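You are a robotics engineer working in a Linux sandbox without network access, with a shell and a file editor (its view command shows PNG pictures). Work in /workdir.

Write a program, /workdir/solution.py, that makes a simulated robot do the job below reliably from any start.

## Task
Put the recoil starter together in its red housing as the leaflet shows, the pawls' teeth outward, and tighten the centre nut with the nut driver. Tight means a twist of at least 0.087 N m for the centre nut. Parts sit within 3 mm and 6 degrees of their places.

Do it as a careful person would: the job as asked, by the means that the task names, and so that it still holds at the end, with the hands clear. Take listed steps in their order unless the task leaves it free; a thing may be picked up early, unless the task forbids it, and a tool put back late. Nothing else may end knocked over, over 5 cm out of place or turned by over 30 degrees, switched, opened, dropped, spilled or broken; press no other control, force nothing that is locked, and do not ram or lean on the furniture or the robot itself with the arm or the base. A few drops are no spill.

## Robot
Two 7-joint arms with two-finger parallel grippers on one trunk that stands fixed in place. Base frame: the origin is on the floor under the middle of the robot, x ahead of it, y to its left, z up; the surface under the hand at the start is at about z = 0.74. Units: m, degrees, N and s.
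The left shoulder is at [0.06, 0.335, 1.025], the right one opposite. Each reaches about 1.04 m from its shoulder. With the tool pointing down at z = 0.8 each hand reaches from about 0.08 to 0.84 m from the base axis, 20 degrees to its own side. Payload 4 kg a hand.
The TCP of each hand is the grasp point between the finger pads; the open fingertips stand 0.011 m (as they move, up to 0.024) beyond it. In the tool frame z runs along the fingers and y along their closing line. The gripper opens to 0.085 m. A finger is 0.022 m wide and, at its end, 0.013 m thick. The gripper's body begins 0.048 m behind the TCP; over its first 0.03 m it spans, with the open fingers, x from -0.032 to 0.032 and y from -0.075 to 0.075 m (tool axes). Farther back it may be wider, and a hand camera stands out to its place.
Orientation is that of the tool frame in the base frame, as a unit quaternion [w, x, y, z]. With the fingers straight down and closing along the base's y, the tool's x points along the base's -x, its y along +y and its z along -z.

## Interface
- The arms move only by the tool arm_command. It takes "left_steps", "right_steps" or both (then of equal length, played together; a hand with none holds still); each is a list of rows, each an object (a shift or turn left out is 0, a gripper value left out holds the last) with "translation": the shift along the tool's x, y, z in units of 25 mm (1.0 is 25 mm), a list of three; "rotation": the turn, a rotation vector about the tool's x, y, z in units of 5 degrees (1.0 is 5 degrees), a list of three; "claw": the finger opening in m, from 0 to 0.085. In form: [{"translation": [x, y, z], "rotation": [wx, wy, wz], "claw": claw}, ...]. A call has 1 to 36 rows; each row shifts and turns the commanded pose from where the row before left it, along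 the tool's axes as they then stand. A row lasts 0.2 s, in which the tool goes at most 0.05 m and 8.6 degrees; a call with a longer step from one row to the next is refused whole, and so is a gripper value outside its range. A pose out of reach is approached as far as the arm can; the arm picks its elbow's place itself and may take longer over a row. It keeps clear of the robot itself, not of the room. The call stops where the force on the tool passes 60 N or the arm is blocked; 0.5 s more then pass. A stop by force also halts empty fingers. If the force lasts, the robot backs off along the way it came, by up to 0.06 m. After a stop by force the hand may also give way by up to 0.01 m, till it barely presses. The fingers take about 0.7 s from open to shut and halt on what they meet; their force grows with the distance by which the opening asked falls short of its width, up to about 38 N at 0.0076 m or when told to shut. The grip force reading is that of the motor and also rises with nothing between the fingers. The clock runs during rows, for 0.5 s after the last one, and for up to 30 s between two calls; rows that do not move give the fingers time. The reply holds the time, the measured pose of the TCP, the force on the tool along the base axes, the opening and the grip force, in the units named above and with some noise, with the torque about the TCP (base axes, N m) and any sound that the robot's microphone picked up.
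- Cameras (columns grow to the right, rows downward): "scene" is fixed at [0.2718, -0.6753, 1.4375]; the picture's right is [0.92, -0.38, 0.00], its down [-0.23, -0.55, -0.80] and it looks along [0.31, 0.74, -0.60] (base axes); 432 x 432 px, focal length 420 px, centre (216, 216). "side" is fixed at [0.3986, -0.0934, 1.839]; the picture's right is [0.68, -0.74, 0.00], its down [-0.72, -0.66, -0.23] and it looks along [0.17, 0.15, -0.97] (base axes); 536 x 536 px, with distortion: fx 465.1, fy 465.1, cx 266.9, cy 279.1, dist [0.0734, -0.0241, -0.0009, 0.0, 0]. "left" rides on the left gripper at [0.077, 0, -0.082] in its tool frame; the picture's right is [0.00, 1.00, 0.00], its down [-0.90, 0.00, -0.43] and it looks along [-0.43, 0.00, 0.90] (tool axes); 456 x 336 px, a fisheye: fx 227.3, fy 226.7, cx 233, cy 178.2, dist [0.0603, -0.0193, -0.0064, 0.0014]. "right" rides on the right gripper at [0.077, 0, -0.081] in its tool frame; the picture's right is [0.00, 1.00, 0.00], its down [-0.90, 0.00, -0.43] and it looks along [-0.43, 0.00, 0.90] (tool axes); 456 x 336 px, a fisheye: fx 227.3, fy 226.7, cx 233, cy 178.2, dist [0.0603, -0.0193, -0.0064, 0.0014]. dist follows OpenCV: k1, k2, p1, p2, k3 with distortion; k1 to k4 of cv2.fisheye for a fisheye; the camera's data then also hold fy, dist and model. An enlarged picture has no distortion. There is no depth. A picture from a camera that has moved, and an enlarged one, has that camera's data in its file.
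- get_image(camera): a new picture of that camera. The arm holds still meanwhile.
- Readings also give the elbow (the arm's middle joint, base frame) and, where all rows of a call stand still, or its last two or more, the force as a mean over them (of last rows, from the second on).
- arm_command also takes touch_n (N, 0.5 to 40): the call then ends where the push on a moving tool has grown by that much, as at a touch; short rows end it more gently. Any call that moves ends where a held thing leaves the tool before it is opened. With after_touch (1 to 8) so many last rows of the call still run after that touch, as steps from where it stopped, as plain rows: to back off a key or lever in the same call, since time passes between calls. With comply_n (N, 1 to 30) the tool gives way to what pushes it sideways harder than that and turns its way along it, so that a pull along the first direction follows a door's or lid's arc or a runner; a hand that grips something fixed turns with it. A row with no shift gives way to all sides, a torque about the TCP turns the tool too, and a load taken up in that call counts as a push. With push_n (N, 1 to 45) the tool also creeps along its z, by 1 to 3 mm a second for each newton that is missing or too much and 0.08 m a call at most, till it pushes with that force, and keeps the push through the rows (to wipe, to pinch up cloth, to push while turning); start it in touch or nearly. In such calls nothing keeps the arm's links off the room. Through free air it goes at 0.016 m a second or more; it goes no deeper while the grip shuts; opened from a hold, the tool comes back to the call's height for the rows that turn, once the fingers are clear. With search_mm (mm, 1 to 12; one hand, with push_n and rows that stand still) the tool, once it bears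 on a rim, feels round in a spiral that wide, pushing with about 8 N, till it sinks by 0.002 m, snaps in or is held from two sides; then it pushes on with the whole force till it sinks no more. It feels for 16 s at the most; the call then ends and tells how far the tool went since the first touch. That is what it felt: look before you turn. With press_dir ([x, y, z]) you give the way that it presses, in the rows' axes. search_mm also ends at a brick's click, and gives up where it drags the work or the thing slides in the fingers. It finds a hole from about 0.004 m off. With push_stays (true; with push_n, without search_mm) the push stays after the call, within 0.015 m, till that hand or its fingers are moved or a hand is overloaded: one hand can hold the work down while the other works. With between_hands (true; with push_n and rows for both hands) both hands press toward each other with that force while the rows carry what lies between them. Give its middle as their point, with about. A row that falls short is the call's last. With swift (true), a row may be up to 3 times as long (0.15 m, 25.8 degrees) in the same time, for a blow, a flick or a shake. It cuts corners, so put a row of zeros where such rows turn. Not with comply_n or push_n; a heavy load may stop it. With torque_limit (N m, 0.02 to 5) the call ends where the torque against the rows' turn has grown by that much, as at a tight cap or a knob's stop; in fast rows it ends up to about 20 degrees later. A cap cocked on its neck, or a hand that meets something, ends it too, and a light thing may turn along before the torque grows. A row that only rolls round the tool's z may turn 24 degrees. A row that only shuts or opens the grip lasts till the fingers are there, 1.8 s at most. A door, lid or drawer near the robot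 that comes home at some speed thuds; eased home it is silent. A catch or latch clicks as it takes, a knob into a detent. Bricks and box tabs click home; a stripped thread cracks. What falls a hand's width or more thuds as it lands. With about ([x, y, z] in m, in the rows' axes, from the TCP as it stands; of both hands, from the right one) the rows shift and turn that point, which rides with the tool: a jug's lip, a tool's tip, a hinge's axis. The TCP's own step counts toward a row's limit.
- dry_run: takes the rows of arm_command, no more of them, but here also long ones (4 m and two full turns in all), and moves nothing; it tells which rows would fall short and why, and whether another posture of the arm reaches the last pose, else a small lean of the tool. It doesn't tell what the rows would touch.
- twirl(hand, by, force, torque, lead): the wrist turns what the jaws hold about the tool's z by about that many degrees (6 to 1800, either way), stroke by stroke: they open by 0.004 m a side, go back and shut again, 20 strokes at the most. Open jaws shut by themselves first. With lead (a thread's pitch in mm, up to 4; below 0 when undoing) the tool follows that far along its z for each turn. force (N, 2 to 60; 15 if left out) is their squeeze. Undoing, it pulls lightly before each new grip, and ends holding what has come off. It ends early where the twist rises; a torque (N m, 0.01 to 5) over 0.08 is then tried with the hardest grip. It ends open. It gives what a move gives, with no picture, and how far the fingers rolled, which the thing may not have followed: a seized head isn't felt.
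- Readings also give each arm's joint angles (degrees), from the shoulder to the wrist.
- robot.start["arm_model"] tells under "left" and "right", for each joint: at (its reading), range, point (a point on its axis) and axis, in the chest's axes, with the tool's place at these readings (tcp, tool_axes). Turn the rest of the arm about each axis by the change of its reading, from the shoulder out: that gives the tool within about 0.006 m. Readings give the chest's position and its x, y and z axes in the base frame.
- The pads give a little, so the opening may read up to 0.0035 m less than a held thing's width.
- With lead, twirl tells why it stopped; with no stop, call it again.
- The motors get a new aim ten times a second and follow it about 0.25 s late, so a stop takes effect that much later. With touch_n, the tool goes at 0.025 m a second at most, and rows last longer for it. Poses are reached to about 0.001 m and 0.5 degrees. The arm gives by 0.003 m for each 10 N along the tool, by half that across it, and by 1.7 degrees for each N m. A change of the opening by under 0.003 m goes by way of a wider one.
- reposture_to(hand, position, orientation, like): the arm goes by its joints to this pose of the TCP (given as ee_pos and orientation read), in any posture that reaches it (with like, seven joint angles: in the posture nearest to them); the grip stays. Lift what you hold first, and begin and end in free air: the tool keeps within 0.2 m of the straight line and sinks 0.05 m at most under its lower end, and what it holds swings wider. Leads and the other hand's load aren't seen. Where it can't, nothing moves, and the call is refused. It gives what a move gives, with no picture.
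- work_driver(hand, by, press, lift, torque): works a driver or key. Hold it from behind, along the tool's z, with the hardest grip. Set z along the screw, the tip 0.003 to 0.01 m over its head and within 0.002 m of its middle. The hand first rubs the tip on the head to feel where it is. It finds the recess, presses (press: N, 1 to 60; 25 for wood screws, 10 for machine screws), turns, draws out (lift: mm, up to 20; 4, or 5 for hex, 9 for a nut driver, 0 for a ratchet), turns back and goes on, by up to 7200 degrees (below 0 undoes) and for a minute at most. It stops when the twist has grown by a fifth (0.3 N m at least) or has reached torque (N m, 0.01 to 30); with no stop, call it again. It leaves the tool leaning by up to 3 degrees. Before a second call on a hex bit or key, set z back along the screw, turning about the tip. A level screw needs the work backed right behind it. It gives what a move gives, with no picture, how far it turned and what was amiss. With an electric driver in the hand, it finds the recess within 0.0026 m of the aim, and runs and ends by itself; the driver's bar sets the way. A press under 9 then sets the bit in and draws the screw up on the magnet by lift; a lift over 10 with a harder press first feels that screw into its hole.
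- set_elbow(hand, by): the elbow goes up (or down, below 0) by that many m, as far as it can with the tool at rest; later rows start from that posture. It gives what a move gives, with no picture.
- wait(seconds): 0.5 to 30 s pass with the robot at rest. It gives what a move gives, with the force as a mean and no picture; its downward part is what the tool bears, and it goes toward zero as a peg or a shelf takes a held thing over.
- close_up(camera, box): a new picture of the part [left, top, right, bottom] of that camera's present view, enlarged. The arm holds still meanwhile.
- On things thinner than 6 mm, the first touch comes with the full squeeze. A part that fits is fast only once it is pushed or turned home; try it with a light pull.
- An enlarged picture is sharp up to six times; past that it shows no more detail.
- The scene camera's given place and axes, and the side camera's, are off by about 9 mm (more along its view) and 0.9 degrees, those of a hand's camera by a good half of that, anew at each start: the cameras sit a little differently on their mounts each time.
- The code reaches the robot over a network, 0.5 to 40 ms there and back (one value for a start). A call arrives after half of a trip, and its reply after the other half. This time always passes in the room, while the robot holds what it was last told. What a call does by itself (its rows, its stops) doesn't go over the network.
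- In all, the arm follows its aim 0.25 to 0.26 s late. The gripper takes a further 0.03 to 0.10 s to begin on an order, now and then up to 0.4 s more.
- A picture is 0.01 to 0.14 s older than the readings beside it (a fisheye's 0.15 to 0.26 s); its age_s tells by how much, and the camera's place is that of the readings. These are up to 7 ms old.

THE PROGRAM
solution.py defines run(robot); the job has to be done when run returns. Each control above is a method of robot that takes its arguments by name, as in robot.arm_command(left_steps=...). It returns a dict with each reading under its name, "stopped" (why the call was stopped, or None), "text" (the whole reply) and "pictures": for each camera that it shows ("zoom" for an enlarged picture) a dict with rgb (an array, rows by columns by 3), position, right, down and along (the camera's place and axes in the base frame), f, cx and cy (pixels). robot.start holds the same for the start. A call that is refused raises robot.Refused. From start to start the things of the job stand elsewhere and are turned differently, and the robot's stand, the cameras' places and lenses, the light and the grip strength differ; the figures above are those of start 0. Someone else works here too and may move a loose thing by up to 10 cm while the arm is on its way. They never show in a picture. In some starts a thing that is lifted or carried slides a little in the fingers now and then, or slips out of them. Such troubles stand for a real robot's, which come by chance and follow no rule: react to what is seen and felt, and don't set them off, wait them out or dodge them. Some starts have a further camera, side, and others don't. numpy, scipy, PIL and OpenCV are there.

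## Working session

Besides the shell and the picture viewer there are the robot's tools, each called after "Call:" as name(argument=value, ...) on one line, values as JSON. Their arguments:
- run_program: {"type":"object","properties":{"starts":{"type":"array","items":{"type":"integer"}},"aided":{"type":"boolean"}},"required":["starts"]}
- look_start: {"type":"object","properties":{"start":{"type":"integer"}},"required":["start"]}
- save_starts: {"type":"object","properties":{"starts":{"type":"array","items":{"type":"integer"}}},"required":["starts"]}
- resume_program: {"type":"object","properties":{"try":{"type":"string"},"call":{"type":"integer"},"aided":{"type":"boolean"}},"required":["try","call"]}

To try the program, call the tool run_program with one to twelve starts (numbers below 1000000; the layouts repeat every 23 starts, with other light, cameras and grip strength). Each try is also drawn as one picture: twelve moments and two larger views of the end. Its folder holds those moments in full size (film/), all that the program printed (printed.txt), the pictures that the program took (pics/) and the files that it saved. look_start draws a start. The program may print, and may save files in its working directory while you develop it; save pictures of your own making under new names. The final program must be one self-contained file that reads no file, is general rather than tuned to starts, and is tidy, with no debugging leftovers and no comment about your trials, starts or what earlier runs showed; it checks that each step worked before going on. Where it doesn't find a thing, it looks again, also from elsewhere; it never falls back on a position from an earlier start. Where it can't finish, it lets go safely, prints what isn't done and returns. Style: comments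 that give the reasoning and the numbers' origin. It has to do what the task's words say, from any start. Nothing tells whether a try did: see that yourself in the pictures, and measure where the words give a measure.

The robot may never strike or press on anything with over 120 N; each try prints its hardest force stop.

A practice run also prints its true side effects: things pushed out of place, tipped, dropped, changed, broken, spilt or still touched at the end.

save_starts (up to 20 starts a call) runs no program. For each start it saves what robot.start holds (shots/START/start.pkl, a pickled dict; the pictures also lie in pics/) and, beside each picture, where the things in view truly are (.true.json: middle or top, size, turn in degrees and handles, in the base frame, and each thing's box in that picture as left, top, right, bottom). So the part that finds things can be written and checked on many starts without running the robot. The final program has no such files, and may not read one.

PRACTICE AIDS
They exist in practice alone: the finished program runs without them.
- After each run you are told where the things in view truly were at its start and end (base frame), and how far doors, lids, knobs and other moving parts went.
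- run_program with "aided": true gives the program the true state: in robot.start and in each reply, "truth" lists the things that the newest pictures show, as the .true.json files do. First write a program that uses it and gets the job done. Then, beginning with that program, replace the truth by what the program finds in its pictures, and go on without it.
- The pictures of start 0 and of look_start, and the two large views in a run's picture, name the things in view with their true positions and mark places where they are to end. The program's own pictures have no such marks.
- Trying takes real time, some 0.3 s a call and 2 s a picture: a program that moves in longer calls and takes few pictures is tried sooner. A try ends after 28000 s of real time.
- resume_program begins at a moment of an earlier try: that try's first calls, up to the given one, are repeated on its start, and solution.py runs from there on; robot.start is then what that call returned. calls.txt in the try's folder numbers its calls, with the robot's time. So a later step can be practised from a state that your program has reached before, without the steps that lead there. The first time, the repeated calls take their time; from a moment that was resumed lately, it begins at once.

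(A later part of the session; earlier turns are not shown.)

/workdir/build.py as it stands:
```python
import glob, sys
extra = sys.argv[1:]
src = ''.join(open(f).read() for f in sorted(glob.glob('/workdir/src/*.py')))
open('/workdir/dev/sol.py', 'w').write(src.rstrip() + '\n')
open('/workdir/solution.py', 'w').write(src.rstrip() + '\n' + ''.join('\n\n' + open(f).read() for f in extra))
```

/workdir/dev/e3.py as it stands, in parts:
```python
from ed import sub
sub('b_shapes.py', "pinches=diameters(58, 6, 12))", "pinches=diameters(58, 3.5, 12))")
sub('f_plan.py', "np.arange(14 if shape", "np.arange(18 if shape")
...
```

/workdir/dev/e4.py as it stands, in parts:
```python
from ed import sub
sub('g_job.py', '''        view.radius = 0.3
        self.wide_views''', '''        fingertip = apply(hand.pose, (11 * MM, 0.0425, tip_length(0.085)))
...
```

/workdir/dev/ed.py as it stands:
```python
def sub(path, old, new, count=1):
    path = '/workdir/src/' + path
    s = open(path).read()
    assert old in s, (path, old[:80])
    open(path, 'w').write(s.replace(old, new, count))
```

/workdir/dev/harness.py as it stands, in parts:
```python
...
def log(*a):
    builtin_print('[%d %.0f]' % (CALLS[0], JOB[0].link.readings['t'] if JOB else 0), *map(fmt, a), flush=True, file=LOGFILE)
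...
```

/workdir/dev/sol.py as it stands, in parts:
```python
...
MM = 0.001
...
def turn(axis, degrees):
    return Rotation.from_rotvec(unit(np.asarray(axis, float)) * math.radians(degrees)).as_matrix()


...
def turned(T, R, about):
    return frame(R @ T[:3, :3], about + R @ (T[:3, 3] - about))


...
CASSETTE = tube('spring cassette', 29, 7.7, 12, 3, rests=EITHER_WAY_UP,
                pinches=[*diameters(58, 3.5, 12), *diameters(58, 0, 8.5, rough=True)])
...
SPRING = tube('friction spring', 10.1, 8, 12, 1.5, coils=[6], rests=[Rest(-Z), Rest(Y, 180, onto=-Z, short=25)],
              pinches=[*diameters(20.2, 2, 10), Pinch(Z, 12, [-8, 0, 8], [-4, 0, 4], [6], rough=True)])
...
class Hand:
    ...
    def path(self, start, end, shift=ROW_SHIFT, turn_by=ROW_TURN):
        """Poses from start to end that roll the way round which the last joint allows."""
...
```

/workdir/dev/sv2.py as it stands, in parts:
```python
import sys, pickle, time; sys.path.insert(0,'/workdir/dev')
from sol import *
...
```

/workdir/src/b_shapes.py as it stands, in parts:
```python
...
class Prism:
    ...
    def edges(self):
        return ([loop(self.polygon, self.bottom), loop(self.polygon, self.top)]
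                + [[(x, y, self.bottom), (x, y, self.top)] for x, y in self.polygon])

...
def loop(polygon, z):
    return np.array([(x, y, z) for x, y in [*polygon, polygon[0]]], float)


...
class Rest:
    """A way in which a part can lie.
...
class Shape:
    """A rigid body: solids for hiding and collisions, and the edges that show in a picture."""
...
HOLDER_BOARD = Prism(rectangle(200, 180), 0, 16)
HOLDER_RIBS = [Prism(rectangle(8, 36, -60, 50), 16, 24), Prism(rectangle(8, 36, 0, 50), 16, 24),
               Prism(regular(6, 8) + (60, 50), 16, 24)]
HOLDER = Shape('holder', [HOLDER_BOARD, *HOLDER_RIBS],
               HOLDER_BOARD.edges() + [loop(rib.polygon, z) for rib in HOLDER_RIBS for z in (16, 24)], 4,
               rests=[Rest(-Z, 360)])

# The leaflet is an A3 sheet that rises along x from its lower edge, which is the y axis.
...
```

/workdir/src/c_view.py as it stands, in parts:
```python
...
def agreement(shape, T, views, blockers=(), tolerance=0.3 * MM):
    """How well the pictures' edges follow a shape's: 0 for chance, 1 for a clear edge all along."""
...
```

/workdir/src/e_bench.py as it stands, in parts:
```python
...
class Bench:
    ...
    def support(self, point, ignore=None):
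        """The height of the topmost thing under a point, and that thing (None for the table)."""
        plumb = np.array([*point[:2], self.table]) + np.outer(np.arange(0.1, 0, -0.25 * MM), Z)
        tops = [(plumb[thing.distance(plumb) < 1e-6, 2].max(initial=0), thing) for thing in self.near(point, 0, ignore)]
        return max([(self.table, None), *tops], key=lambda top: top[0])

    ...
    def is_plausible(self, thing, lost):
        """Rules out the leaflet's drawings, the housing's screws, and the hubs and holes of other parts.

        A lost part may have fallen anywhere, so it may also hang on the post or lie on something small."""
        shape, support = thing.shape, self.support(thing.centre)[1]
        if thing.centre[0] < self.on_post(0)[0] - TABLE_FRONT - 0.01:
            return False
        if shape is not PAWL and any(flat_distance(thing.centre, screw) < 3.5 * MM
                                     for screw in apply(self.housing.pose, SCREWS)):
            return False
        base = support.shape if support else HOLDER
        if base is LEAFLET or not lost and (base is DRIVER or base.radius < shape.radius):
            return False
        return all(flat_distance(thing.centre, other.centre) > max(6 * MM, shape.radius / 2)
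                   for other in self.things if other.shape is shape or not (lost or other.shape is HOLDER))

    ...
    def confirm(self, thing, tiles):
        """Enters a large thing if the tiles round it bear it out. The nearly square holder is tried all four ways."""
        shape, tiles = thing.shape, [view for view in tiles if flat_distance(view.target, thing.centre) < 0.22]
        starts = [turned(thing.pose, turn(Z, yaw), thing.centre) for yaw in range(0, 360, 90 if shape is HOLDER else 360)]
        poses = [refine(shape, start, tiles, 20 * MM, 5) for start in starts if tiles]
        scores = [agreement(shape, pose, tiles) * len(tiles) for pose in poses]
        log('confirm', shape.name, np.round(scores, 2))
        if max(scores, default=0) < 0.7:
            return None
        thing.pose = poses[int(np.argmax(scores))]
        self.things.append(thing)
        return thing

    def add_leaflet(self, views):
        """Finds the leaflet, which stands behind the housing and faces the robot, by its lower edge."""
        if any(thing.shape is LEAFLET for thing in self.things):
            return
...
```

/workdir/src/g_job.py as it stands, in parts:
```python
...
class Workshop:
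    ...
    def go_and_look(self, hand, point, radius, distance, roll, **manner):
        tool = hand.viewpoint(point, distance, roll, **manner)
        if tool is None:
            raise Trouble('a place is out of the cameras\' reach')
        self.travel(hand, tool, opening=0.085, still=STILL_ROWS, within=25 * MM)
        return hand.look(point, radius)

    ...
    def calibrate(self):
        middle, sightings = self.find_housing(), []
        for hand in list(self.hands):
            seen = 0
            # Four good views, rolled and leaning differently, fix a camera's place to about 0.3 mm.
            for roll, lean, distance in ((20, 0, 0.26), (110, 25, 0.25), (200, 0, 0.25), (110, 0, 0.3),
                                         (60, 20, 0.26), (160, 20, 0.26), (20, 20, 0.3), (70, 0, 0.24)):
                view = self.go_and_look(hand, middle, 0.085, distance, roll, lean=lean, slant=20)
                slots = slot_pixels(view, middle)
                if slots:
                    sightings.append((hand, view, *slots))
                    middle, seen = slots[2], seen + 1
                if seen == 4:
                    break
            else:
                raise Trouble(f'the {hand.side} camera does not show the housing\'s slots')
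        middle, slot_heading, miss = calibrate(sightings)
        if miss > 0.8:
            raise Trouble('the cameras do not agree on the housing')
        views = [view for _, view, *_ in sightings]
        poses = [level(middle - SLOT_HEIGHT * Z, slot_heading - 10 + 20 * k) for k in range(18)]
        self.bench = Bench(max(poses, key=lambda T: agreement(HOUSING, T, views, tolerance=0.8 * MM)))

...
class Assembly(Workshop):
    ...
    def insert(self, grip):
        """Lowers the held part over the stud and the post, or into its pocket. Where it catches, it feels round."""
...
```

```bash
cd /workdir && cat src/h_driver.py
```

```text
# ---------------------------------------------------------------------------------------------- the driver

# A driver that lies on the table cannot be taken from behind, as the wrist would be in the table. It is taken
# from the side instead, by the waist of its handle, where it neither rolls nor creeps out of the pads. The hand
# then swings round the post with it, which the wrist allows from 90 to 14 degrees off the line from the shoulder.
# Merely to move the driver it may be taken by the shaft, near its centre of mass, where the fingers need less room.
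NECK, SHAFT = 139.5 * MM, 105 * MM      # places along the driver
WIDTH_AT = {NECK: 28 * MM, SHAFT: 7 * MM}
WORKING = (NECK, 25)                    # a place to grip, and the hand's slant toward the handle's end
CARRYING = [*((SHAFT, slant) for slant in range(-40, 25, 8)), *((NECK, slant) for slant in range(-35, 36, 10))]
NECK_BITE = 11 * MM         # the fingertips pass the driver's axis by no more than the table allows when it lies flat
SWING = (90, 14)
SNUG_DEPTH = 7.5 * MM       # from the stud's top down to the finger-tight nut's underside
HOOK_LEAN, HOOK_OFFSET = 6, 1.3 * MM        # the stud leaves the socket 2.2 mm to each side
ENGAGED = 2.3 * MM          # half the nut's height; a socket that leans on the nut is at most 1.4 mm below its top
FINAL_TWIST = 0.22      # N m: the 0.087 asked for, plus what side forces on the socket add to the wrist's reading


def lift_path(hand, tool):
    """From where the driver lies up to a height at which it can swing upright, and back to stay in reach."""
    return [shifted(tool, up * Z - back * hand.outward(tool[:3, 3])) for up, back in ((0.04, 0.004), (0.24, 0.12))]


def can_lift(hand, tool):
    return all(hand.reaches(T) for T in (tool, *lift_path(hand, tool)))


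def on_driver(place, slant, lean, bite):
    """The tool's pose in the driver's frame, at some place along it and with the fingertips passing its axis by bite."""
    return frame(turn(Z, lean) @ turn(Y, slant + 90), place * Z) @ frame(p=(bite - tip_length(WIDTH_AT[place])) * Z)


def plan_driver(bench, hands, driver, ways, goals):
    """The firmest of some ways to grip the driver, with the first goal at which it can lay it down; or None.

    The hand may have to lean round the driver to reach it, and the lower finger then meets the table sooner."""
    options = []
    for hand, (place, slant), lean, spare in itertools.product(hands, ways, range(-32, 33, 2), (0, 3 * MM)):
        width, play = WIDTH_AT[place], 6 * MM if place == NECK else 4 * MM
        tool = driver.pose @ on_driver(place, slant, lean, 0)
        pads = apply(tool, box_corners(gripper_boxes(width, 4 * MM)[[0, 1, 4, 5]]))
        bite = min((driver.bottom + 0.8 * MM - pads[:, 2].min()) / tool[2, 2], NECK_BITE) - spare
        hold = inv(on_driver(place, slant, lean, bite))
        if bite > (5 if ways == [WORKING] else 2.5) * MM and can_lift(hand, driver.pose @ inv(hold)):
            merit = bite - 0.15 * width - 0.02 * MM * abs(lean)     # the thick neck leaves the pads' ends sooner
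            options.append((merit, Grip(hand, driver, width, driver.pose @ inv(hold), hold, 0, play)))

    def has_room(grip, pose):
        tool = pose @ inv(grip.hold)
        return can_lift(grip.hand, tool) and bench.is_clear(tool, gripper_boxes(grip.width, grip.play), 2 * MM, driver)

    for _, grip in sorted(options, key=lambda option: -option[0]):
        if has_room(grip, driver.pose):     # at the goal, a touch of the table only ends the move
            grip.goal = next((goal for goal in goals if has_room(grip, shifted(goal, 3 * MM * Z))), None)
            if grip.goal is not None:
                return grip
    return None


def stations(bench, hands, driver):
    """Free places on the table from where one of the hands can take the driver squarely, the nearest first."""
    edges = cKDTree(np.vstack([thing.skin() for thing in bench.things if thing is not driver])[:, :2])
    post, places = bench.on_post(0), []
    for turning in range(-160, 181, 20):
        lying = lying_driver(driver.centre, heading(driver.pose[:3, 2]) + turning, bench.table)
        for shift in itertools.product(np.arange(-0.4, 0.11, 0.02), np.arange(-0.4, 0.41, 0.02), [0]):
            pose = shifted(lying, shift)
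            axis = apply(pose, np.outer(np.linspace(0, DRIVER.height, 12), Z))
            x, y, _ = (axis - post).T
            if (0.05 - TABLE_FRONT < x.min() and x.max() < 0.25 and np.abs(y).max() < TABLE_SIDE - 0.1
                    and edges.query(axis[:, :2])[0].min() > 45 * MM
                    and edges.query(apply(pose, NECK * Z)[:2])[0] > 75 * MM       # the knuckles stand out by 53 mm
                    and any(can_lift(hand, pose @ on_driver(*WORKING, 0, -5 * MM)) for hand in hands)):
                places.append((np.linalg.norm(shift) + 2 * MM * abs(turning), pose))
    places.sort(key=lambda place: place[0])
    return [pose for _, pose in places[:400] if bench.support(DRIVER.centre(pose), driver)[1] is None]


class Tightening(Assembly):
    """Tightening the nut with the driver."""

    tight = False
    driver_home = None

    def helper(self, grip):
        return next(hand for hand in self.hands if hand is not grip.hand)

    def swing_range(self, hand, hold):
        """The driver's yaws at the start and at the end of a stroke, as far as the arm reaches with 1 cm to spare."""
        stud = self.bench.on_post(STUD_TOP)
        ahead = heading(hand.outward(stud)) - heading(hold[2])
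        yaws = [ahead + hand.sign * a for a in range(SWING[1], SWING[0] + 1, 2)]
        yaws = [yaw for yaw in yaws if np.linalg.norm(hand.arm(level(stud, yaw) @ inv(hold))) < ARM_REACH - 0.01]
        return max(yaws, default=ahead), min(yaws, default=ahead)

    def workers(self):
        """The hands that can swing the driver on by more than one of the nut's flats, or else the one that does best."""
        hold = inv(on_driver(*WORKING, 0, NECK_BITE))
        sweeps = [np.ptp(self.swing_range(hand, hold)) for hand in self.hands]
        return [hand for hand, sweep in zip(self.hands, sweeps) if sweep >= min(65, max(sweeps))]

    def upright(self, grip, height):
        """The tool's pose that holds the driver upright, so many millimetres over the stud."""
        yaw = np.mean(self.swing_range(grip.hand, grip.hold))
        return level(self.bench.on_post(STUD_TOP + height), yaw) @ inv(grip.hold)

    def lift_driver(self, grip):
        self.pick(grip)
        if self.driver_home is None:
            self.driver_home = grip.hand.pose @ grip.hold
        grip.hand.move(lift_path(grip.hand, grip.hand.aim)[0], shift=10 * MM)

    def stand_driver(self, grip):
        """Swings the lifted driver upright over the stud, and has the other hand look on from its side."""
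        hand, helper = grip.hand, self.helper(grip)
        high = lift_path(hand, grip.tool)[1]
        hand.move(high, self.upright(grip, 42), self.upright(grip, 16))
        # The helper lies level and points at the driver, so that its camera has all of it in view.
        inward = -helper.sign * Y
        lookout = frame(np.c_[Z, np.cross(inward, Z), inward], self.bench.on_post(STUD_TOP + 82) - 0.15 * inward)
        helper.move(shifted(lookout, 0.05 * Z - 0.1 * inward), lookout, opening=0.085)

    def sight(self, grip, yaw):
        """Measures the socket anew, as the driver rocks in the fingers with every stroke, and the nut with it.

        Seen in the same pictures, the two are placed without the cameras' errors. Returns the pose of the nut's top."""
        hands, stud = [grip.hand, self.helper(grip)], self.bench.on_post(STUD_TOP)
        # Straight under the socket, the nut would be cut off by the edge of the hand's own picture.
        beside = level(stud, yaw) @ frame(p=np.array([-14, -hands[1].sign * 13, 6]) * MM)
        grip.hand.move(beside @ inv(grip.hold), still=STILL_ROWS)
        expected = grip.hand.pose @ grip.hold
        fingers = [(Fingers(hand.opening), hand.pose) for hand in hands]
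        whole = [hand.look(DRIVER.centre(expected), DRIVER.radius + 20 * MM) for hand in hands]
        swings = sorted(itertools.product(range(-25, 26, 5), range(-15, 16, 5)), key=np.linalg.norm)
        starts = [expected @ turned(np.eye(4), turn(X, a) @ turn(Y, b), NECK * Z) for a, b in swings]
        score, driver = best_fit(DRIVER, starts, whole, 0.55, [3 * MM] * 3 + [3, 3, 0.01], 5 * MM, fingers)
        log('whole', round(score, 2), rotvec((inv(expected) @ driver)[:3, :3]))
        if score > 0.4:
            grip.hold = inv(grip.hand.pose) @ driver
        if score < 0.4 or abs(grip.hold[1, 2]) > 0.12 or angle(driver[:3, 2], Z) > 6:
            raise Trouble('the nut driver has swung in the fingers')
        close = [hand.look((SOCKET.centre(driver) + stud) / 2, 32 * MM) for hand in hands]
        driver = fit(SOCKET, driver, close, [2 * MM] * 3 + [0.1, 0.1, 0.01], 2 * MM)
        socket = [(SOCKET, driver)]
        starts = [level(stud - SNUG_DEPTH * Z, a) for a in range(0, 60, 15)]
        score, nut = best_fit(NUT, starts, close, 1, [2 * MM] * 3 + [0.03, 0.03, 10], 2 * MM, socket)
        log('sight', round(agreement(DRIVER, driver, whole, fingers), 2), [round(agreement(SOCKET, driver, [v]), 2) for v in close],
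            [round(agreement(NUT, nut, [v], socket), 2) for v in close], 'tip', (inv(expected) @ driver)[:3, 3] * 1e3,
            'nut', (nut[:3, 3] - stud) * 1e3, round(heading(nut[:3, 0]) % 60),
            'neck', apply(inv(grip.hand.pose) @ driver, NECK * Z) * 1e3, grip.hand.opening, keep(driver, nut, close))
        if min(score, agreement(SOCKET, driver, close)) < 0.25:
            raise Trouble('the cameras do not show the socket and the nut')
        grip.hold = inv(grip.hand.pose) @ driver
        return shifted(nut, NUT.height * Z)

    def engage(self, grip, top):
        """Sets the socket on the nut, whose top has a pose. Tells whether it went on.

        Set down squarely, the socket would have to be right to 0.2 mm. So it leans, and one side of its rim dips past
        a corner of the nut. It is drawn back till that side hooks the corner, and is turned till it drops on."""
        hand = grip.hand
        first, last = self.swing_range(hand, grip.hold)
        # The socket's corners lie within 20 degrees of the driver's x axis, so it starts that far short of the nut's.
        first -= max(0, (first - heading(top[:3, 0]) + 8) % 60 - 28)
        corner = turn(Z, first + 50 + wrap(heading(top[:3, 0]) - first + 10, 60)) @ X
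        trace = []

        def tool(yaw, lean, offset, height):
            R = turn(np.cross(Z, corner), lean) @ turn(Z, yaw)
            return frame(R, top[:3, 3] + offset * corner + height * Z) @ inv(grip.hold)

        def tip():
            return (hand.pose @ grip.hold)[:3, 3] - top[:3, 3]

        def rub(start, end, rows):
            poses = [tool(*state, tip()[2]) for state in np.linspace(start, end, rows + 1)[1:]]
            stopped = hand.follow(poses, push_n=2.5, press_dir=(-grip.hold[:3, 2]).tolist())
            trace.append((round(end[0]), (np.r_[tip() @ corner, tip() @ np.cross(Z, corner), tip()[2]] * 1e3).round(1)))
            if stopped:
                raise Trouble(f'the {hand.side} hand {stopped}')
            return end

        state = (first, HOOK_LEAN, HOOK_OFFSET)
        hand.move(tool(*state, 9 * MM))
        for height, touch in ((4.5 * MM, None), (1.5 * MM, 3), (-2 * MM, 3)):
            if hand.nudge(HOOK_OFFSET * corner + height * Z - tip(), touch):
                break
        state = rub(state, state, 3)
        on_top = tip()[2]
        for yaw in [first - 2, *np.arange(first - 10, last, -8)]:
            if tip()[2] < -ENGAGED:
                break
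            if tip()[2] > min(on_top + 0.9 * MM, 1.5 * MM):     # it is on the stud, or has ridden over the corner
                log('  lost', *(f'{a}:{t}' for a, t in trace))
                return False
            state = rub(state, (yaw, HOOK_LEAN, -0.85 * HOOK_OFFSET), 6)
        rub(state, (state[0] - 3, 0, 0), 5)
        log('  hook', *(f'{a}:{t}' for a, t in trace))
        return tip()[2] < -ENGAGED

    def swing_driver(self, grip, tip, end, **options):
        """Turns the driver about its tip to the yaw end. Returns why it stopped early, or None."""
        start = grip.hand.pose @ grip.hold
        yaws = np.linspace(heading(start[:3, 0]), end, 2 + int(abs(heading(start[:3, 0]) - end) / 7.5))
        error = inv(level(tip, yaws[0])) @ start        # what is left of the lean is taken out in the first rows
        poses = [level(tip, yaw) @ blend(error, np.eye(4), min(1.0, k / 3)) for k, yaw in enumerate(yaws)]
        stopped = grip.hand.follow([pose @ inv(grip.hold) for pose in poses[1:]], **options)
        log('stroke', round(yaws[0]), round(heading((grip.hand.pose @ grip.hold)[:3, 0])), round(end), stopped and stopped[:50], grip.hand.force,
            self.link.readings[grip.hand.side + '_moment'])
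        if stopped and 'torque grew' not in stopped:
            raise Trouble(f'the {grip.hand.side} hand {stopped}')
        return stopped

    def stroke(self, grip, top, end):
        """Turns the engaged driver clockwise to the yaw end. Tells whether the twist stopped it first."""
        hand = grip.hand
        driver = hand.pose @ grip.hold
        # The rim is kept off the washer, which would drag the reel round.
        tip = np.array([*top[:2], min(driver[2, 3] + MM, top[2] - 3.3 * MM)])
        hand.move(level(tip, heading(driver[:3, 0])) @ inv(grip.hold), shift=MM)
        for _ in range(2):      # one stop may be a catch; a tight nut stops it again after it has been eased
            stopped = self.swing_driver(grip, tip, end, torque_limit=FINAL_TWIST)
            hand.move(level(tip, heading((hand.pose @ grip.hold)[:3, 0]) + 4) @ inv(grip.hold))
            if not stopped:
                return False
        return True

    def work_nut(self, grip):
        """Sets the driver on the nut and turns it, again and again till the nut is tight."""
        hand = grip.hand
        first, last = self.swing_range(hand, grip.hold)
        for _ in range(10):     # it takes three or four strokes; after many misses a fresh grip does better
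            top = self.sight(grip, first - 20)
            engaged = self.engage(grip, top)
            self.tight = engaged and self.stroke(grip, top[:3, 3], last)
            hand.nudge((top[2, 3] + 9 * MM - (hand.pose @ grip.hold)[2, 3]) * Z)
            log('try', engaged, self.tight, truth_of(self, 'centre nut', 'steel', 'plate', 'reel'))
            if self.tight:
                return

    def withdraw_helper(self, helper):
        if angle(helper.pose[:3, 2], -Z) > 45:
            helper.move(shifted(helper.aim, 0.05 * Z + 0.1 * helper.sign * Y), self.parking(helper))

    def return_driver(self, grip):
        """Lays the driver down at its goal. It goes there low over the table, as far as the arm reaches."""
        hand = grip.hand
        self.withdraw_helper(self.helper(grip))
        low, high = lift_path(hand, grip.goal @ inv(grip.hold))
        if angle((hand.pose @ grip.hold)[:3, 2], Z) < 45:
            hand.move(shifted(hand.aim, 30 * MM * Z), self.upright(grip, 42), high)
        elif all(map(hand.reaches, way := self.low_way(hand, low))):
            hand.move(*way)
        else:
            rise = max(0.0, high[2, 3] - 0.1 - hand.aim[2, 3])
            hand.move(shifted(hand.aim, rise * Z - 0.04 * hand.outward(hand.aim[:3, 3])), high)
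        hand.move(low)
        self.lower(grip, -4 * MM, touch=3)
        self.let_go(hand)

    def carry_driver(self, driver, goals):
        """Takes the driver to the first of some goals that a hand can manage. Tells whether there was one."""
        grip = plan_driver(self.bench, self.hands, driver, CARRYING, goals)
        if grip is None:
            return False
        log('carry', grip.hand.side, DRIVER.centre(grip.goal), heading(grip.goal[:3, 2]), grip.width, apply(grip.hold, (SHAFT if grip.width < .02 else NECK) * Z) * 1e3, grip.hold[:3, 2], heading(grip.hold[2]))
        self.lift_driver(grip)
        self.return_driver(grip)
        return True

    def bring_to_hand(self, driver, hands):
        """Lays a driver that lies too far off, or has fallen badly, where one of some hands can take it well."""
        if not self.carry_driver(driver, stations(self.bench, hands, driver)):
            self.drag(driver)

    def tighten(self):
        if self.tight:
            return True
        driver, workers = self.find(DRIVER), self.workers()
        home = driver.pose if self.driver_home is None else self.driver_home
        grip = plan_driver(self.bench, workers, driver, [WORKING], [home, *stations(self.bench, workers, driver)])
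        if grip is None:
            self.bring_to_hand(driver, workers)
            return False
        log('work', grip.hand.side, apply(grip.hold, NECK * Z) * 1e3, heading(grip.hold[2]), self.swing_range(grip.hand, grip.hold), DRIVER.centre(grip.goal))
        self.lift_driver(grip)
        self.stand_driver(grip)
        self.work_nut(grip)
        self.return_driver(grip)
        return self.tight

    def tidy_driver(self):
        """Tells whether the driver lies where it lay, to half of what is allowed. If not, it is carried there."""
        driver, home = self.find(DRIVER), self.driver_home
        log('driver off', flat_distance(driver.centre, DRIVER.centre(home)), angle(driver.pose[:3, 2], home[:3, 2]))
        if flat_distance(driver.centre, DRIVER.centre(home)) < 0.025 and angle(driver.pose[:3, 2], home[:3, 2]) < 15:
            return True
        if not self.carry_driver(driver, [home]):
            self.bring_to_hand(driver, self.hands)
        return False


# ------------------------------------------------------------------------------------------- the whole job

class Job(Tightening):
    def get_ready(self):
        for hand in self.hands:
            hand.unwind(self.parking(hand))
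        self.calibrate()
        return True

    def steps(self):
        """What is to be done, in order: a name, and a function that works on it and tells when it is done."""
        yield 'finding the housing', self.get_ready
        yield 'finding the parts', self.take_stock
        for i, (shape, height) in enumerate(STACK):
            count = STACK[:i + 1].count((shape, height))
            yield f'fitting the {shape.name}', functools.partial(self.fit_part, shape, height, count)
        yield 'running the nut down', self.run_nut_down
        # The driver's strokes drag the reel on by about 4 degrees, and it may end up to 6 from its place.
        yield 'setting the reel ahead', functools.partial(self.true_up_reel, 2.5, 2)
        yield 'tightening the nut', self.tighten
        yield 'putting the driver back', self.tidy_driver
        yield 'lining the reel up', functools.partial(self.true_up_reel, 0, 4.5)

    def recover(self):
        """After a failed step: empties the hands and lifts them, so that the step can begin afresh."""
        for hand in self.hands:
            hand.aim = hand.pose
        for hand in list(self.hands):
            grip = hand.grip
            if hand.astray and not (grip and grip.thing.shape is DRIVER):
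                self.straighten(hand)
            if grip is None:
                self.withdraw_helper(hand)
                hand.move(self.raised(hand, hand.aim))
            elif not grip.holds():
                self.note_loss(grip)
            elif grip.thing.shape is DRIVER:
                self.return_driver(grip)
            else:
                self.put_aside(grip)

    def persevere(self, step):
        """Works on a step till it is done. Trouble that goes on may come from things having been moved unseen."""
        troubles = 0        # in a row
        for _ in range(20):
            try:
                if troubles:
                    self.recover()
                if troubles and troubles % 3 == 0 and self.bench:
                    self.take_stock()
                if step():
                    return
                troubles = 0
            except Trouble as trouble:
                print(f'Trying again, as {trouble}.')
                troubles += 1
            except (ValueError, LookupError, cv2.error) as error:
                log(traceback.format_exc())
                print(f'Trying again, as a picture or a plan could not be worked out ({error}).')
                troubles += 1
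        raise GiveUp('it failed again and again')

    def withdraw(self):
        """Leaves both hands empty and clear of the work, as far as that can be done safely."""
        for _ in range(3):
            try:
                self.recover()
                for hand in self.hands:
                    self.park(hand)
                return
            except (Trouble, GiveUp) as trouble:
                print(f'The hands are not yet clear, as {trouble}.')


def run(robot):
    job = Job(robot)
    steps = list(job.steps())
    try:
        while steps:
            job.persevere(steps[0][1])
            steps.pop(0)
            checkpoint(job, len(steps))
        print('The starter is assembled and its nut is tight.')
    except GiveUp as reason:
        print(f'Gave up, as {reason}. Not done: {", ".join(name for name, _ in steps)}.')
    job.withdraw()
```

```bash
cd /workdir && cat > /tmp/e1.py <<'EOF'
import sys
sys.path.insert(0, '/workdir/dev')
from ed import sub
sub('g_job.py', """            # Four good views, rolled and leaning differently, fix a camera's place to about 0.3 mm.
            for roll, lean, distance in ((20, 0, 0.26), (110, 25, 0.25), (200, 0, 0.25), (110, 0, 0.3),
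                                         (60, 20, 0.26), (160, 20, 0.26), (20, 20, 0.3), (70, 0, 0.24)):
                view = self.go_and_look(hand, middle, 0.085, distance, roll, lean=lean, slant=20)
""", """            # Rolling and leaning the hand fixes the camera's place; views to either side fix its turn about the view.
            for roll, lean, distance, aside in ((20, 0, 0.26, -16), (20, 0, 0.26, 16), (110, 25, 0.25, 0),
                                                (200, 0, 0.25, 16), (200, 0, 0.25, -16), (110, 0, 0.3, 0),
                                                (60, 20, 0.26, 0), (160, 20, 0.26, 0), (20, 20, 0.3, 0), (70, 0, 0.24, 0)):
                view = self.go_and_look(hand, middle, 0.085, distance, roll, lean=lean, slant=20, aside=aside)
""")
sub('g_job.py', "if seen == 4:", "if seen == 6:")
sub('b_shapes.py', """HOLDER = Shape('holder', [HOLDER_BOARD, *HOLDER_RIBS],
               HOLDER_BOARD.edges() + [loop(rib.polygon, z) for rib in HOLDER_RIBS for z in (16, 24)], 4,
               rests=[Rest(-Z, 360)])
""", """RIB_EDGES = [loop(rib.polygon, z) for rib in HOLDER_RIBS for z in (16, 24)]
HOLDER = Shape('holder', [HOLDER_BOARD, *HOLDER_RIBS], HOLDER_BOARD.edges() + RIB_EDGES, 4, rests=[Rest(-Z, 360)])
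RIBS = Shape('ribs', HOLDER.solids, RIB_EDGES, 2)
""")
sub('e_bench.py', """        thing.pose = poses[int(np.argmax(scores))]
        self.things.append(thing)
""", """        thing.pose = poses[int(np.argmax(scores))]
        if shape is HOLDER:     # only the ribs tell its front from its back
            ways = thing.pose, turned(thing.pose, turn(Z, 180), thing.centre)
            log('  ribs', [round(agreement(RIBS, pose, tiles), 2) for pose in ways])
            thing.pose = max(ways, key=lambda pose: agreement(RIBS, pose, tiles))
        self.things.append(thing)
""")
EOF
python3 /tmp/e1.py; cat dev/t13.py; cat dev/t19.py; cat dev/harness.py; cat dev/r0.py; cat dev/r18.py
```

```text
from sv2 import *
import glob
from multiprocessing import Pool
sol.log=lambda *a: None
RIBS = Shape('ribs', HOLDER.solids, [loop(rib.polygon, z) for rib in HOLDER_RIBS for z in (16, 24)], 2)
def one(path):
    try: H, wide, tiles, truth = load(path)
    except Exception as e: return path+' bad'
    tr=[t for t in truth if 'holder' in t['name']]
    if not tr: return None
    bench=Bench(H); c=np.array(tr[0]['centre'])
    tl=[v for v in tiles if flat_distance(v.target,c)<.22]
    T0=HOLDER.resting(turn(Z,tr[0]['yaw']),c,bench.table)
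    out=[]
    for y in (0,180):
        T=refine(HOLDER,turned(T0,turn(Z,y),c),tl,20*MM,5)
        out.append((agreement(HOLDER,T,tl)*len(tl), agreement(RIBS,T,tl)*len(tl), agreement(RIBS,T,tl,tolerance=.8*MM)*len(tl), T))
    T=out[0][3]; F=turned(T,turn(Z,180),T[:3,3])
    return '%-36s n%d whole %.2f %.2f | ribs %.2f %.2f | wide tol %.2f %.2f'%(path[5:],len(tl),out[0][0],out[1][0],out[0][1],out[1][1],out[0][2],out[1][2])
if __name__=='__main__':
    paths=sorted(glob.glob('runs/*/survey_*.pkl'))
    with Pool(4) as p:
        for r in p.imap(one,paths):
            if r: print(r,flush=True)
"""Rank of the true small parts among the survey's sightings."""
from sv2 import *
import glob, os
from multiprocessing import Pool
sol.log=lambda *a: None
SH={v.name:v for v in list(globals().values()) if isinstance(v,Shape)}
def cases():
    out=[]; seen=set()
    for run in sorted(glob.glob('runs/*'))[::-1]:
        n=run.split('start')[-1]
        states=sorted(glob.glob(run+'/state_*.pkl'),key=lambda p:int(p.split('_')[-1][:-4]))
        if n in seen or not os.path.exists(run+'/survey_52.pkl') or len(states)<2: continue
        st=pickle.load(open(states[1],'rb'))
        if st.get('left')!=13 or len(st['things'])<13: continue
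        seen.add(n); out.append((run[5:],run+'/survey_52.pkl',[(a,b) for a,b,_,_ in st['things']]))
    k=pickle.load(open('v/look22.pkl','rb'))
    out.append(('060_start22','v/survey22.pkl',[(a,b) for a,b,_,_ in k['things']]+[('pawl',PAWL.resting(turn(Z,71),(.759,-.148,0),.74)),('friction spring',SPRING.resting(turn(X,90),(.691,-.228,0),.74)),('centre nut',NUT.resting(np.eye(3),(.645,-.121,0),.74))]))
    return out
def one(case):
    name,path,things=case; H,wide,tiles,_=load(path); B=Bench(H); out=[]
    rest=[Thing(SH[n],T) for n,T in things[1:]]
    B.things+= [t for t in rest if t.shape not in (PAWL,SPRING,NUT)]
    for shape in (PAWL,SPRING,NUT):
        true=[t for t in rest if t.shape is shape]
        if shape.name.split()[-1] in sys.argv[1:]:
            t0=time.process_time(); spots=sorted(B.spots(shape,tiles,False),key=lambda s:-s[0]); B.spots=lambda *a: spots
            found=B.sightings(shape,tiles,30,False); del B.spots; MERIT={B.land(shape,T,v.eye).pose.tobytes():m for m,T,v in spots[:400]}
            for t in true:
                rank=next((i for i,f in enumerate(found) if flat_distance(f.centre,t.centre)<.012),None)
                m=max((s[0] for s in spots if flat_distance(shape.centre(s[1]),t.centre)<.012),default=0)
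                out.append('%s r%d rank %s %.2f'%(shape.name.split()[-1],shape.rests.index(t.rest),rank,m))
            false=[f for f in found if all(flat_distance(f.centre,t.centre)>.03 for t in true)]
            out.append('false '+' '.join('%.2f'%MERIT[f.pose.tobytes()] for f in (false[0],false[min(8,len(false)-1)])))
            out.append('(%.0fs)'%(time.process_time()-t0))
        B.things+=true
    return name.ljust(12)+' | '.join(out)
if __name__=='__main__':
    with Pool(2) as p:
        for r in p.imap(one,cases()): print(r,flush=True)
import pickle, os, glob, time, traceback
np.set_printoptions(suppress=True, linewidth=200, precision=2)
CALLS, JOB, LAST = [0], [], {}
LOGFILE = open('log.txt', 'w')
def fmt(x):
    if isinstance(x, np.ndarray) and x.shape == (3,) and np.abs(x).max() < 1.2 and x[2] > .7 and x[0] > .3: return np.round(x, 4).tolist()
    return round(float(x), 4) if isinstance(x, float) else x
def log(*a):
    builtin_print('[%d %.0f]' % (CALLS[0], JOB[0].link.readings['t'] if JOB else 0), *map(fmt, a), flush=True, file=LOGFILE)
import builtins; builtin_print = builtins.print
def print(*a):
    log('!!', *a); builtin_print('[%d]' % CALLS[0], *a, flush=True)
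_call = Link.call
def _counted(self, control, **k):
    CALLS[0] += 1
    r = _call(self, control, **k)
    if r.get('truth') is not None and r.get('pictures'): LAST['truth'] = r['truth']
    if r.get('stopped'): log('  stop', control, r['stopped'][:60] if 'as much as was asked' in r['stopped'] else r['stopped'])
    for key in r:
        if 'sound' in key or 'heard' in key: log('  SOUND', r[key])
    return r
Link.call = _counted
_init = Workshop.__init__
def _init2(self, robot):
    _init(self, robot); JOB.append(self)
Workshop.__init__ = _init2
SH = {v.name: v for v in list(globals().values()) if isinstance(v, Shape)}
TRUE = {HOLDER: 'holder', REEL: 'reel', PLATE: 'plate', CASSETTE: 'cassette', BLUE_WASHER: 'blue', STEEL_WASHER: 'steel', PAWL: 'pawl', SPRING: 'friction', NUT: 'centre nut', DRIVER: 'driver', LEAFLET: 'leaflet'}
def seen(job, shape):
    return [(t['centre'], t['yaw'], t.get('tilt')) for t in LAST.get('truth', []) if TRUE[shape] in t['name']]
def stock_report(job):
    return ''.join('\n      %s %s rest %d' % (t.shape.name, t.centre.round(3).tolist(), t.shape.rests.index(t.rest)) for t in job.bench.things)
def checkpoint(job, left):
    st = dict(things=[(t.shape.name, t.pose, t.measured, t.seated) for t in job.bench.things], hands={h.side: (h.mount, h.camera_turn, h.aim, h.lens, h.shoulder) for h in job.hands}, first=job.hands[0].side, calls=CALLS[0], left=left)
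    pickle.dump(st, open(f'state_{CALLS[0]}.pkl', 'wb')); log('CHECKPOINT', left, 'cpu', round(time.process_time()))
save = checkpoint
def restore(cls, robot, path, call=None):
    st = pickle.load(open(path, 'rb'))
    job = cls.__new__(cls); job.link = Link(robot); job.hands = []; job.wide_views, job.tiles = [], []
    for side in (st['first'], 'left' if st['first'] == 'right' else 'right'):
        h = Hand.__new__(Hand); h.astray = False; h.link, h.side, h.sign, h.grip = job.link, side, 1 if side == 'left' else -1, None
        h.mount, h.camera_turn, h.aim, h.lens, h.shoulder = st['hands'][side]; job.hands.append(h)
    job.bench = Bench(st['things'][0][1])
    for n, T, m, s in st['things'][1:]:
        t = Thing(SH[n], T); t.measured, t.seated = m, s; job.bench.things.append(t)
    CALLS[0] = call or st['calls']; JOB.append(job); job.left = st.get('left')
    if call:
        for h in job.hands: h.aim = h.pose
    return job
def go_on(robot, path):
    job = restore(Job, robot, path)
    steps = list(job.steps())[-job.left:]
    while steps:
        job.persevere(steps.pop(0)[1]); checkpoint(job, len(steps))
    job.withdraw()
def tail(r):
    return {k: v for k, v in r.items() if not k.startswith(('left', 'right', 'chest')) and k not in ('t', 'text', 'truth', 'pictures') and v is not None}
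def true(r, name):
    return [(t['centre'], t['yaw'], t.get('tilt'), t['foot_top_z']) for t in r.get('truth', []) if name in t['name']]
def truth_of(job, *names):
    r = job.link.robot.get_image(camera='scene'); CALLS[0] += 1
    return [(true(r, n)[0][1], true(r, n)[0][3][0]) if true(r, n) else None for n in names]
DUMP = []
def dump():
    for t in DUMP:
        for v in t[3]: v.fields = {}
    pickle.dump([(a, b, c, [v.__dict__ for v in d], [(f.boxes, p) for f, p in e if isinstance(f, Fingers)]) for a, b, c, d, e in DUMP], open('dump.pkl', 'wb'))
KEPT = []
def keep(*a):
    KEPT.append([[{k: x for k, x in v.__dict__.items() if k not in ('fields', 'tints')} for v in t] if isinstance(t, list) else t for t in a])
    pickle.dump(KEPT[-1], open(f'kept_{CALLS[0]}.pkl', 'wb')); return ''
def plain(v): return {k: x for k, x in v.__dict__.items() if k not in ('fields', 'tints')}
_look = Hand.look
TRUTHS = {}
def _look2(self, *a):
    v = _look(self, *a); v.side, v.tool, v.opening = self.side, self.pose, self.opening
    for t in LAST.get('truth', []):
        if not any(flat_distance(t['centre'], u['centre']) < .01 for u in TRUTHS.setdefault(t['name'], [])): TRUTHS[t['name']].append(t)
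    return v
Hand.look = _look2
def keep_survey(job):
    pickle.dump(dict(housing=job.bench.housing.pose, wide=[plain(v) for v in job.wide_views], tiles=[plain(v) for v in job.tiles],
                     truth=[t for ts in TRUTHS.values() for t in ts], things=[(t.shape.name, t.pose, t.measured, t.seated) for t in job.bench.things]), open(f'survey_{CALLS[0]}.pkl', 'wb')); TRUTHS.clear()
def keep_look(job, shape, views, guess, reach, lost):
    pickle.dump(dict(shape=shape.name, views=[plain(v) for v in views], guess=guess, reach=reach, lost=lost, truth=[t for t in LAST.get('truth', []) if TRUE[shape] in t['name']],
                     things=[(t.shape.name, t.pose, t.measured, t.seated) for t in job.bench.things]), open(f'look_{CALLS[0]}.pkl', 'wb')); return ''
def _force(self):
    readings = self.link.readings
    return np.array(readings.get(self.side + '_mean force', readings[self.side + '_contact_force']))
Hand.force = property(_force)
class Cap(BaseException): pass
_call2 = Link.call
def _capped(self, control, **k):
    if CALLS[0] > CAP_CALLS[0] or time.process_time() > CAP_CALLS[1]:
        log('CAPPED'); raise Cap()
    return _call2(self, control, **k)
Link.call = _capped
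CAP_CALLS = [800, 900]
_run0 = run
def run(robot):
    try: _run0(robot)
    except Cap: builtin_print('capped')
_cal = calibrate
def calibrate(sightings):
    before = {h: h.mount.copy() for h, *_ in sightings}
    r = _cal(sightings)
    log('calibration', r[0], round(r[1], 2), round(r[2], 3), [len(s[2]) for s in sightings])
    for h, m in before.items():
        d = inv(m) @ h.mount; log('   ', h.side, d[:3, 3] * 1e3, rotvec(d[:3, :3]))
    for h, v, uv, a, foot in sightings:
        a = np.round((a - math.radians(r[1])) / math.radians(20)) * math.radians(20) + math.radians(r[1])
        e = v.project(r[0] + SLOT_RADIUS * np.c_[np.cos(a), np.sin(a), 0 * a]) - uv
        log('      ', h.side, e.mean(0), e.std(0))
    return r
```

```bash
cd /workdir && cat > /tmp/e2.py <<'EOF'
import sys
sys.path.insert(0, '/workdir/dev')
from ed import sub
sub('e_bench.py', """        base = support.shape if support else HOLDER
""", """        if shape is SPRING and any(other.shape is CASSETTE and np.linalg.norm(thing.centre - other.centre) < 25 * MM
                                   for other in self.things):
            return False        # the cassette's black hub and coils look just like it
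        base = support.shape if support else HOLDER
""")
EOF
python3 /tmp/e2.py; python3 build.py dev/harness.py dev/r0.py dev/r18.py && cat v/rank0.txt | cut -c1-220 && cd /workdir && nproc && (time timeout 550 python3 dev/t19.py spring nut 2>&1 | cut -c1-220)
```

```text
061_start21 spring r0 rank 0 0.93 | false 0.56 0.35 | (9s) | nut r0 rank 0 0.82 | false 0.48 0.35 | (6s)
059_start19 spring r0 rank 0 0.98 | false 0.52 0.32 | (8s) | nut r1 rank 0 0.62 | false 0.38 0.32 | (7s)
059_start18 spring r0 rank 0 1.12 | false 0.55 0.29 | (8s) | nut r0 rank 0 0.98 | false 0.42 0.30 | (7s)
058_start17 spring r0 rank 0 0.85 | false 0.54 0.32 | (7s) | nut r0 rank 0 0.83 | false 0.40 0.28 | (6s)
058_start16 spring r0 rank 0 0.94 | false 0.49 0.29 | (8s) | nut r0 rank 0 0.80 | false 0.43 0.29 | (6s)
055_start14 spring r0 rank 0 1.02 | false 0.47 0.29 | (9s) | nut r0 rank 0 0.55 | false 0.40 0.32 | (6s)
053_start15 spring r0 rank 0 0.92 | false 0.53 0.33 | (7s) | nut r0 rank 0 0.84 | false 0.72 0.38 | (6s)
053_start13 spring r0 rank 0 0.95 | false 0.53 0.32 | (8s) | nut r0 rank 0 0.84 | false 0.67 0.36 | (5s)
053_start12 spring r0 rank 0 0.96 | false 0.56 0.30 | (8s) | nut r0 rank 0 0.79 | false 0.50 0.31 | (6s)
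052_start24 spring r0 rank 0 0.98 | false 0.61 0.34 | (8s) | nut r0 rank 0 0.81 | false 0.42 0.31 | (6s)
052_start1  spring r0 rank 0 0.92 | false 0.51 0.35 | (8s) | nut r0 rank 0 0.49 | false 0.48 0.25 | (6s)
050_start9  spring r0 rank 0 0.84 | false 0.39 0.29 | (8s) | nut r0 rank 0 0.83 | false 0.37 0.28 | (6s)
050_start2  spring r0 rank 0 1.01 | false 0.52 0.31 | (8s) | nut r0 rank 0 0.76 | false 0.39 0.32 | (7s)
050_start11 spring r0 rank 0 0.96 | false 0.51 0.34 | (8s) | nut r0 rank 0 0.69 | false 0.41 0.31 | (6s)
049_start6  spring r1 rank 0 0.64 | false 0.52 0.33 | (9s) | nut r0 rank 0 0.92 | false 0.71 0.38 | (6s)
049_start5  spring r0 rank 0 0.91 | false 0.56 0.33 | (9s) | nut r0 rank 0 0.58 | false 0.36 0.28 | (7s)
043_start10 spring r0 rank 0 0.90 | false 0.59 0.34 | (9s) | nut r1 rank 0 0.60 | false 0.41 0.31 | (7s)
060_start22 spring r0 rank None 0.00 | false 0.61 0.39 | (10s) | nut r0 rank 1 0.70 | false 0.71 0.34 | (7s)
2
061_start21 spring r0 rank 0 1.06 | false 0.62 0.36 | (8s) | nut r0 rank 0 0.82 | false 0.48 0.39 | (6s)
059_start19 spring r0 rank 0 1.06 | false 0.64 0.33 | (8s) | nut r1 rank 0 0.62 | false 0.42 0.33 | (6s)
059_start18 spring r0 rank 0 1.24 | false 0.60 0.38 | (8s) | nut r0 rank 0 0.98 | false 0.42 0.33 | (6s)
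058_start17 spring r0 rank 0 0.90 | false 0.66 0.36 | (7s) | nut r0 rank 0 0.83 | false 0.40 0.29 | (6s)
058_start16 spring r0 rank 0 0.99 | false 0.63 0.33 | (8s) | nut r0 rank 0 0.80 | false 0.43 0.31 | (6s)
055_start14 spring r0 rank 0 1.13 | false 0.55 0.33 | (8s) | nut r0 rank 0 0.55 | false 0.40 0.33 | (6s)
053_start15 spring r0 rank 0 0.90 | false 0.65 0.45 | (8s) | nut r0 rank 0 0.84 | false 0.72 0.40 | (6s)
053_start13 spring r0 rank 0 0.99 | false 0.61 0.42 | (8s) | nut r0 rank 0 0.84 | false 0.67 0.37 | (6s)
053_start12 spring r0 rank 0 1.08 | false 0.73 0.34 | (8s) | nut r0 rank 0 0.79 | false 0.50 0.31 | (8s)
052_start24 spring r0 rank 0 0.90 | false 0.72 0.38 | (8s) | nut r0 rank 0 0.81 | false 0.42 0.34 | (7s)
052_start1  spring r0 rank 0 0.85 | false 0.68 0.38 | (8s) | nut r0 rank 0 0.49 | false 0.48 0.29 | (6s)
050_start9  spring r0 rank 0 1.19 | false 0.60 0.36 | (8s) | nut r0 rank 0 0.83 | false 0.37 0.30 | (6s)
050_start2  spring r0 rank 0 1.06 | false 0.60 0.35 | (8s) | nut r0 rank 0 0.76 | false 0.39 0.33 | (6s)
050_start11 spring r0 rank 0 1.09 | false 0.65 0.38 | (8s) | nut r0 rank 0 0.69 | false 0.43 0.34 | (6s)
049_start6  spring r1 rank 1 0.64 | false 0.66 0.41 | (8s) | nut r0 rank 0 0.92 | false 0.71 0.38 | (6s)
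049_start5  spring r0 rank 0 0.98 | false 0.62 0.37 | (8s) | nut r0 rank 0 0.58 | false 0.46 0.30 | (6s)
043_start10 spring r0 rank 0 0.94 | false 0.64 0.40 | (8s) | nut r1 rank 0 0.60 | false 0.41 0.32 | (6s)
060_start22 spring r0 rank 3 0.51 | false 0.63 0.37 | (7s) | nut r0 rank 1 0.70 | false 0.71 0.34 | (6s)
real	2m12.261s
user	4m14.066s
sys	0m3.698s
```

```bash
cd /workdir && cp -r src src_bak_9 && python3 -c "import ast;ast.parse(open('solution.py').read())"
```

```text
(no output)
```

Call:
run_program(starts=[22], aided=true)

```text
start 22: the program ran to its end; ended at 990 s after 494 calls; force stops 0; side effects: none; picture: runs/063_start22/film.png
truly, at the start (base frame, m): spring cassette middle [0.847, 0.282, 0.746], turned -75.0 degrees; blue thrust washer middle [0.635, -0.207, 0.766], turned -84.0 degrees; rope reel middle [0.571, 0.243, 0.755], turned -4.0 degrees; orange pawl middle [0.53, -0.309, 0.763], turned -109.0 degrees; orange pawl middle [0.759, -0.148, 0.747], turned 71.0 degrees; friction spring middle [0.693, -0.231, 0.75], turned -84.0 degrees; guide plate middle [0.771, -0.304, 0.746], turned -27.0 degrees; steel washer middle [0.642, -0.267, 0.765], turned -84.0 degrees; starter parts holder middle [0.592, -0.272, 0.752], turned -84.0 degrees
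truly, at the end (base frame, m): spring cassette middle [0.605, -0.001, 0.762], turned -99.0 degrees; blue thrust washer middle [0.605, 0.0, 0.77], turned -70.0 degrees; rope reel middle [0.606, 0.0, 0.788], turned -94.0 degrees; orange pawl middle [0.604, -0.031, 0.805], turned -94.0 degrees; orange pawl middle [0.608, 0.033, 0.805], turned 86.0 degrees; friction spring middle [0.605, 0.001, 0.808], turned 98.0 degrees; guide plate middle [0.605, 0.001, 0.82], turned -22.0 degrees; steel washer middle [0.605, 0.0, 0.827], turned -78.0 degrees; centre nut middle [0.605, 0.0, 0.83], turned -25.0 degrees; starter parts holder middle [0.592, -0.272, 0.752], turned -84.0 degrees
[490] The starter is assembled and its nut is tight.
```

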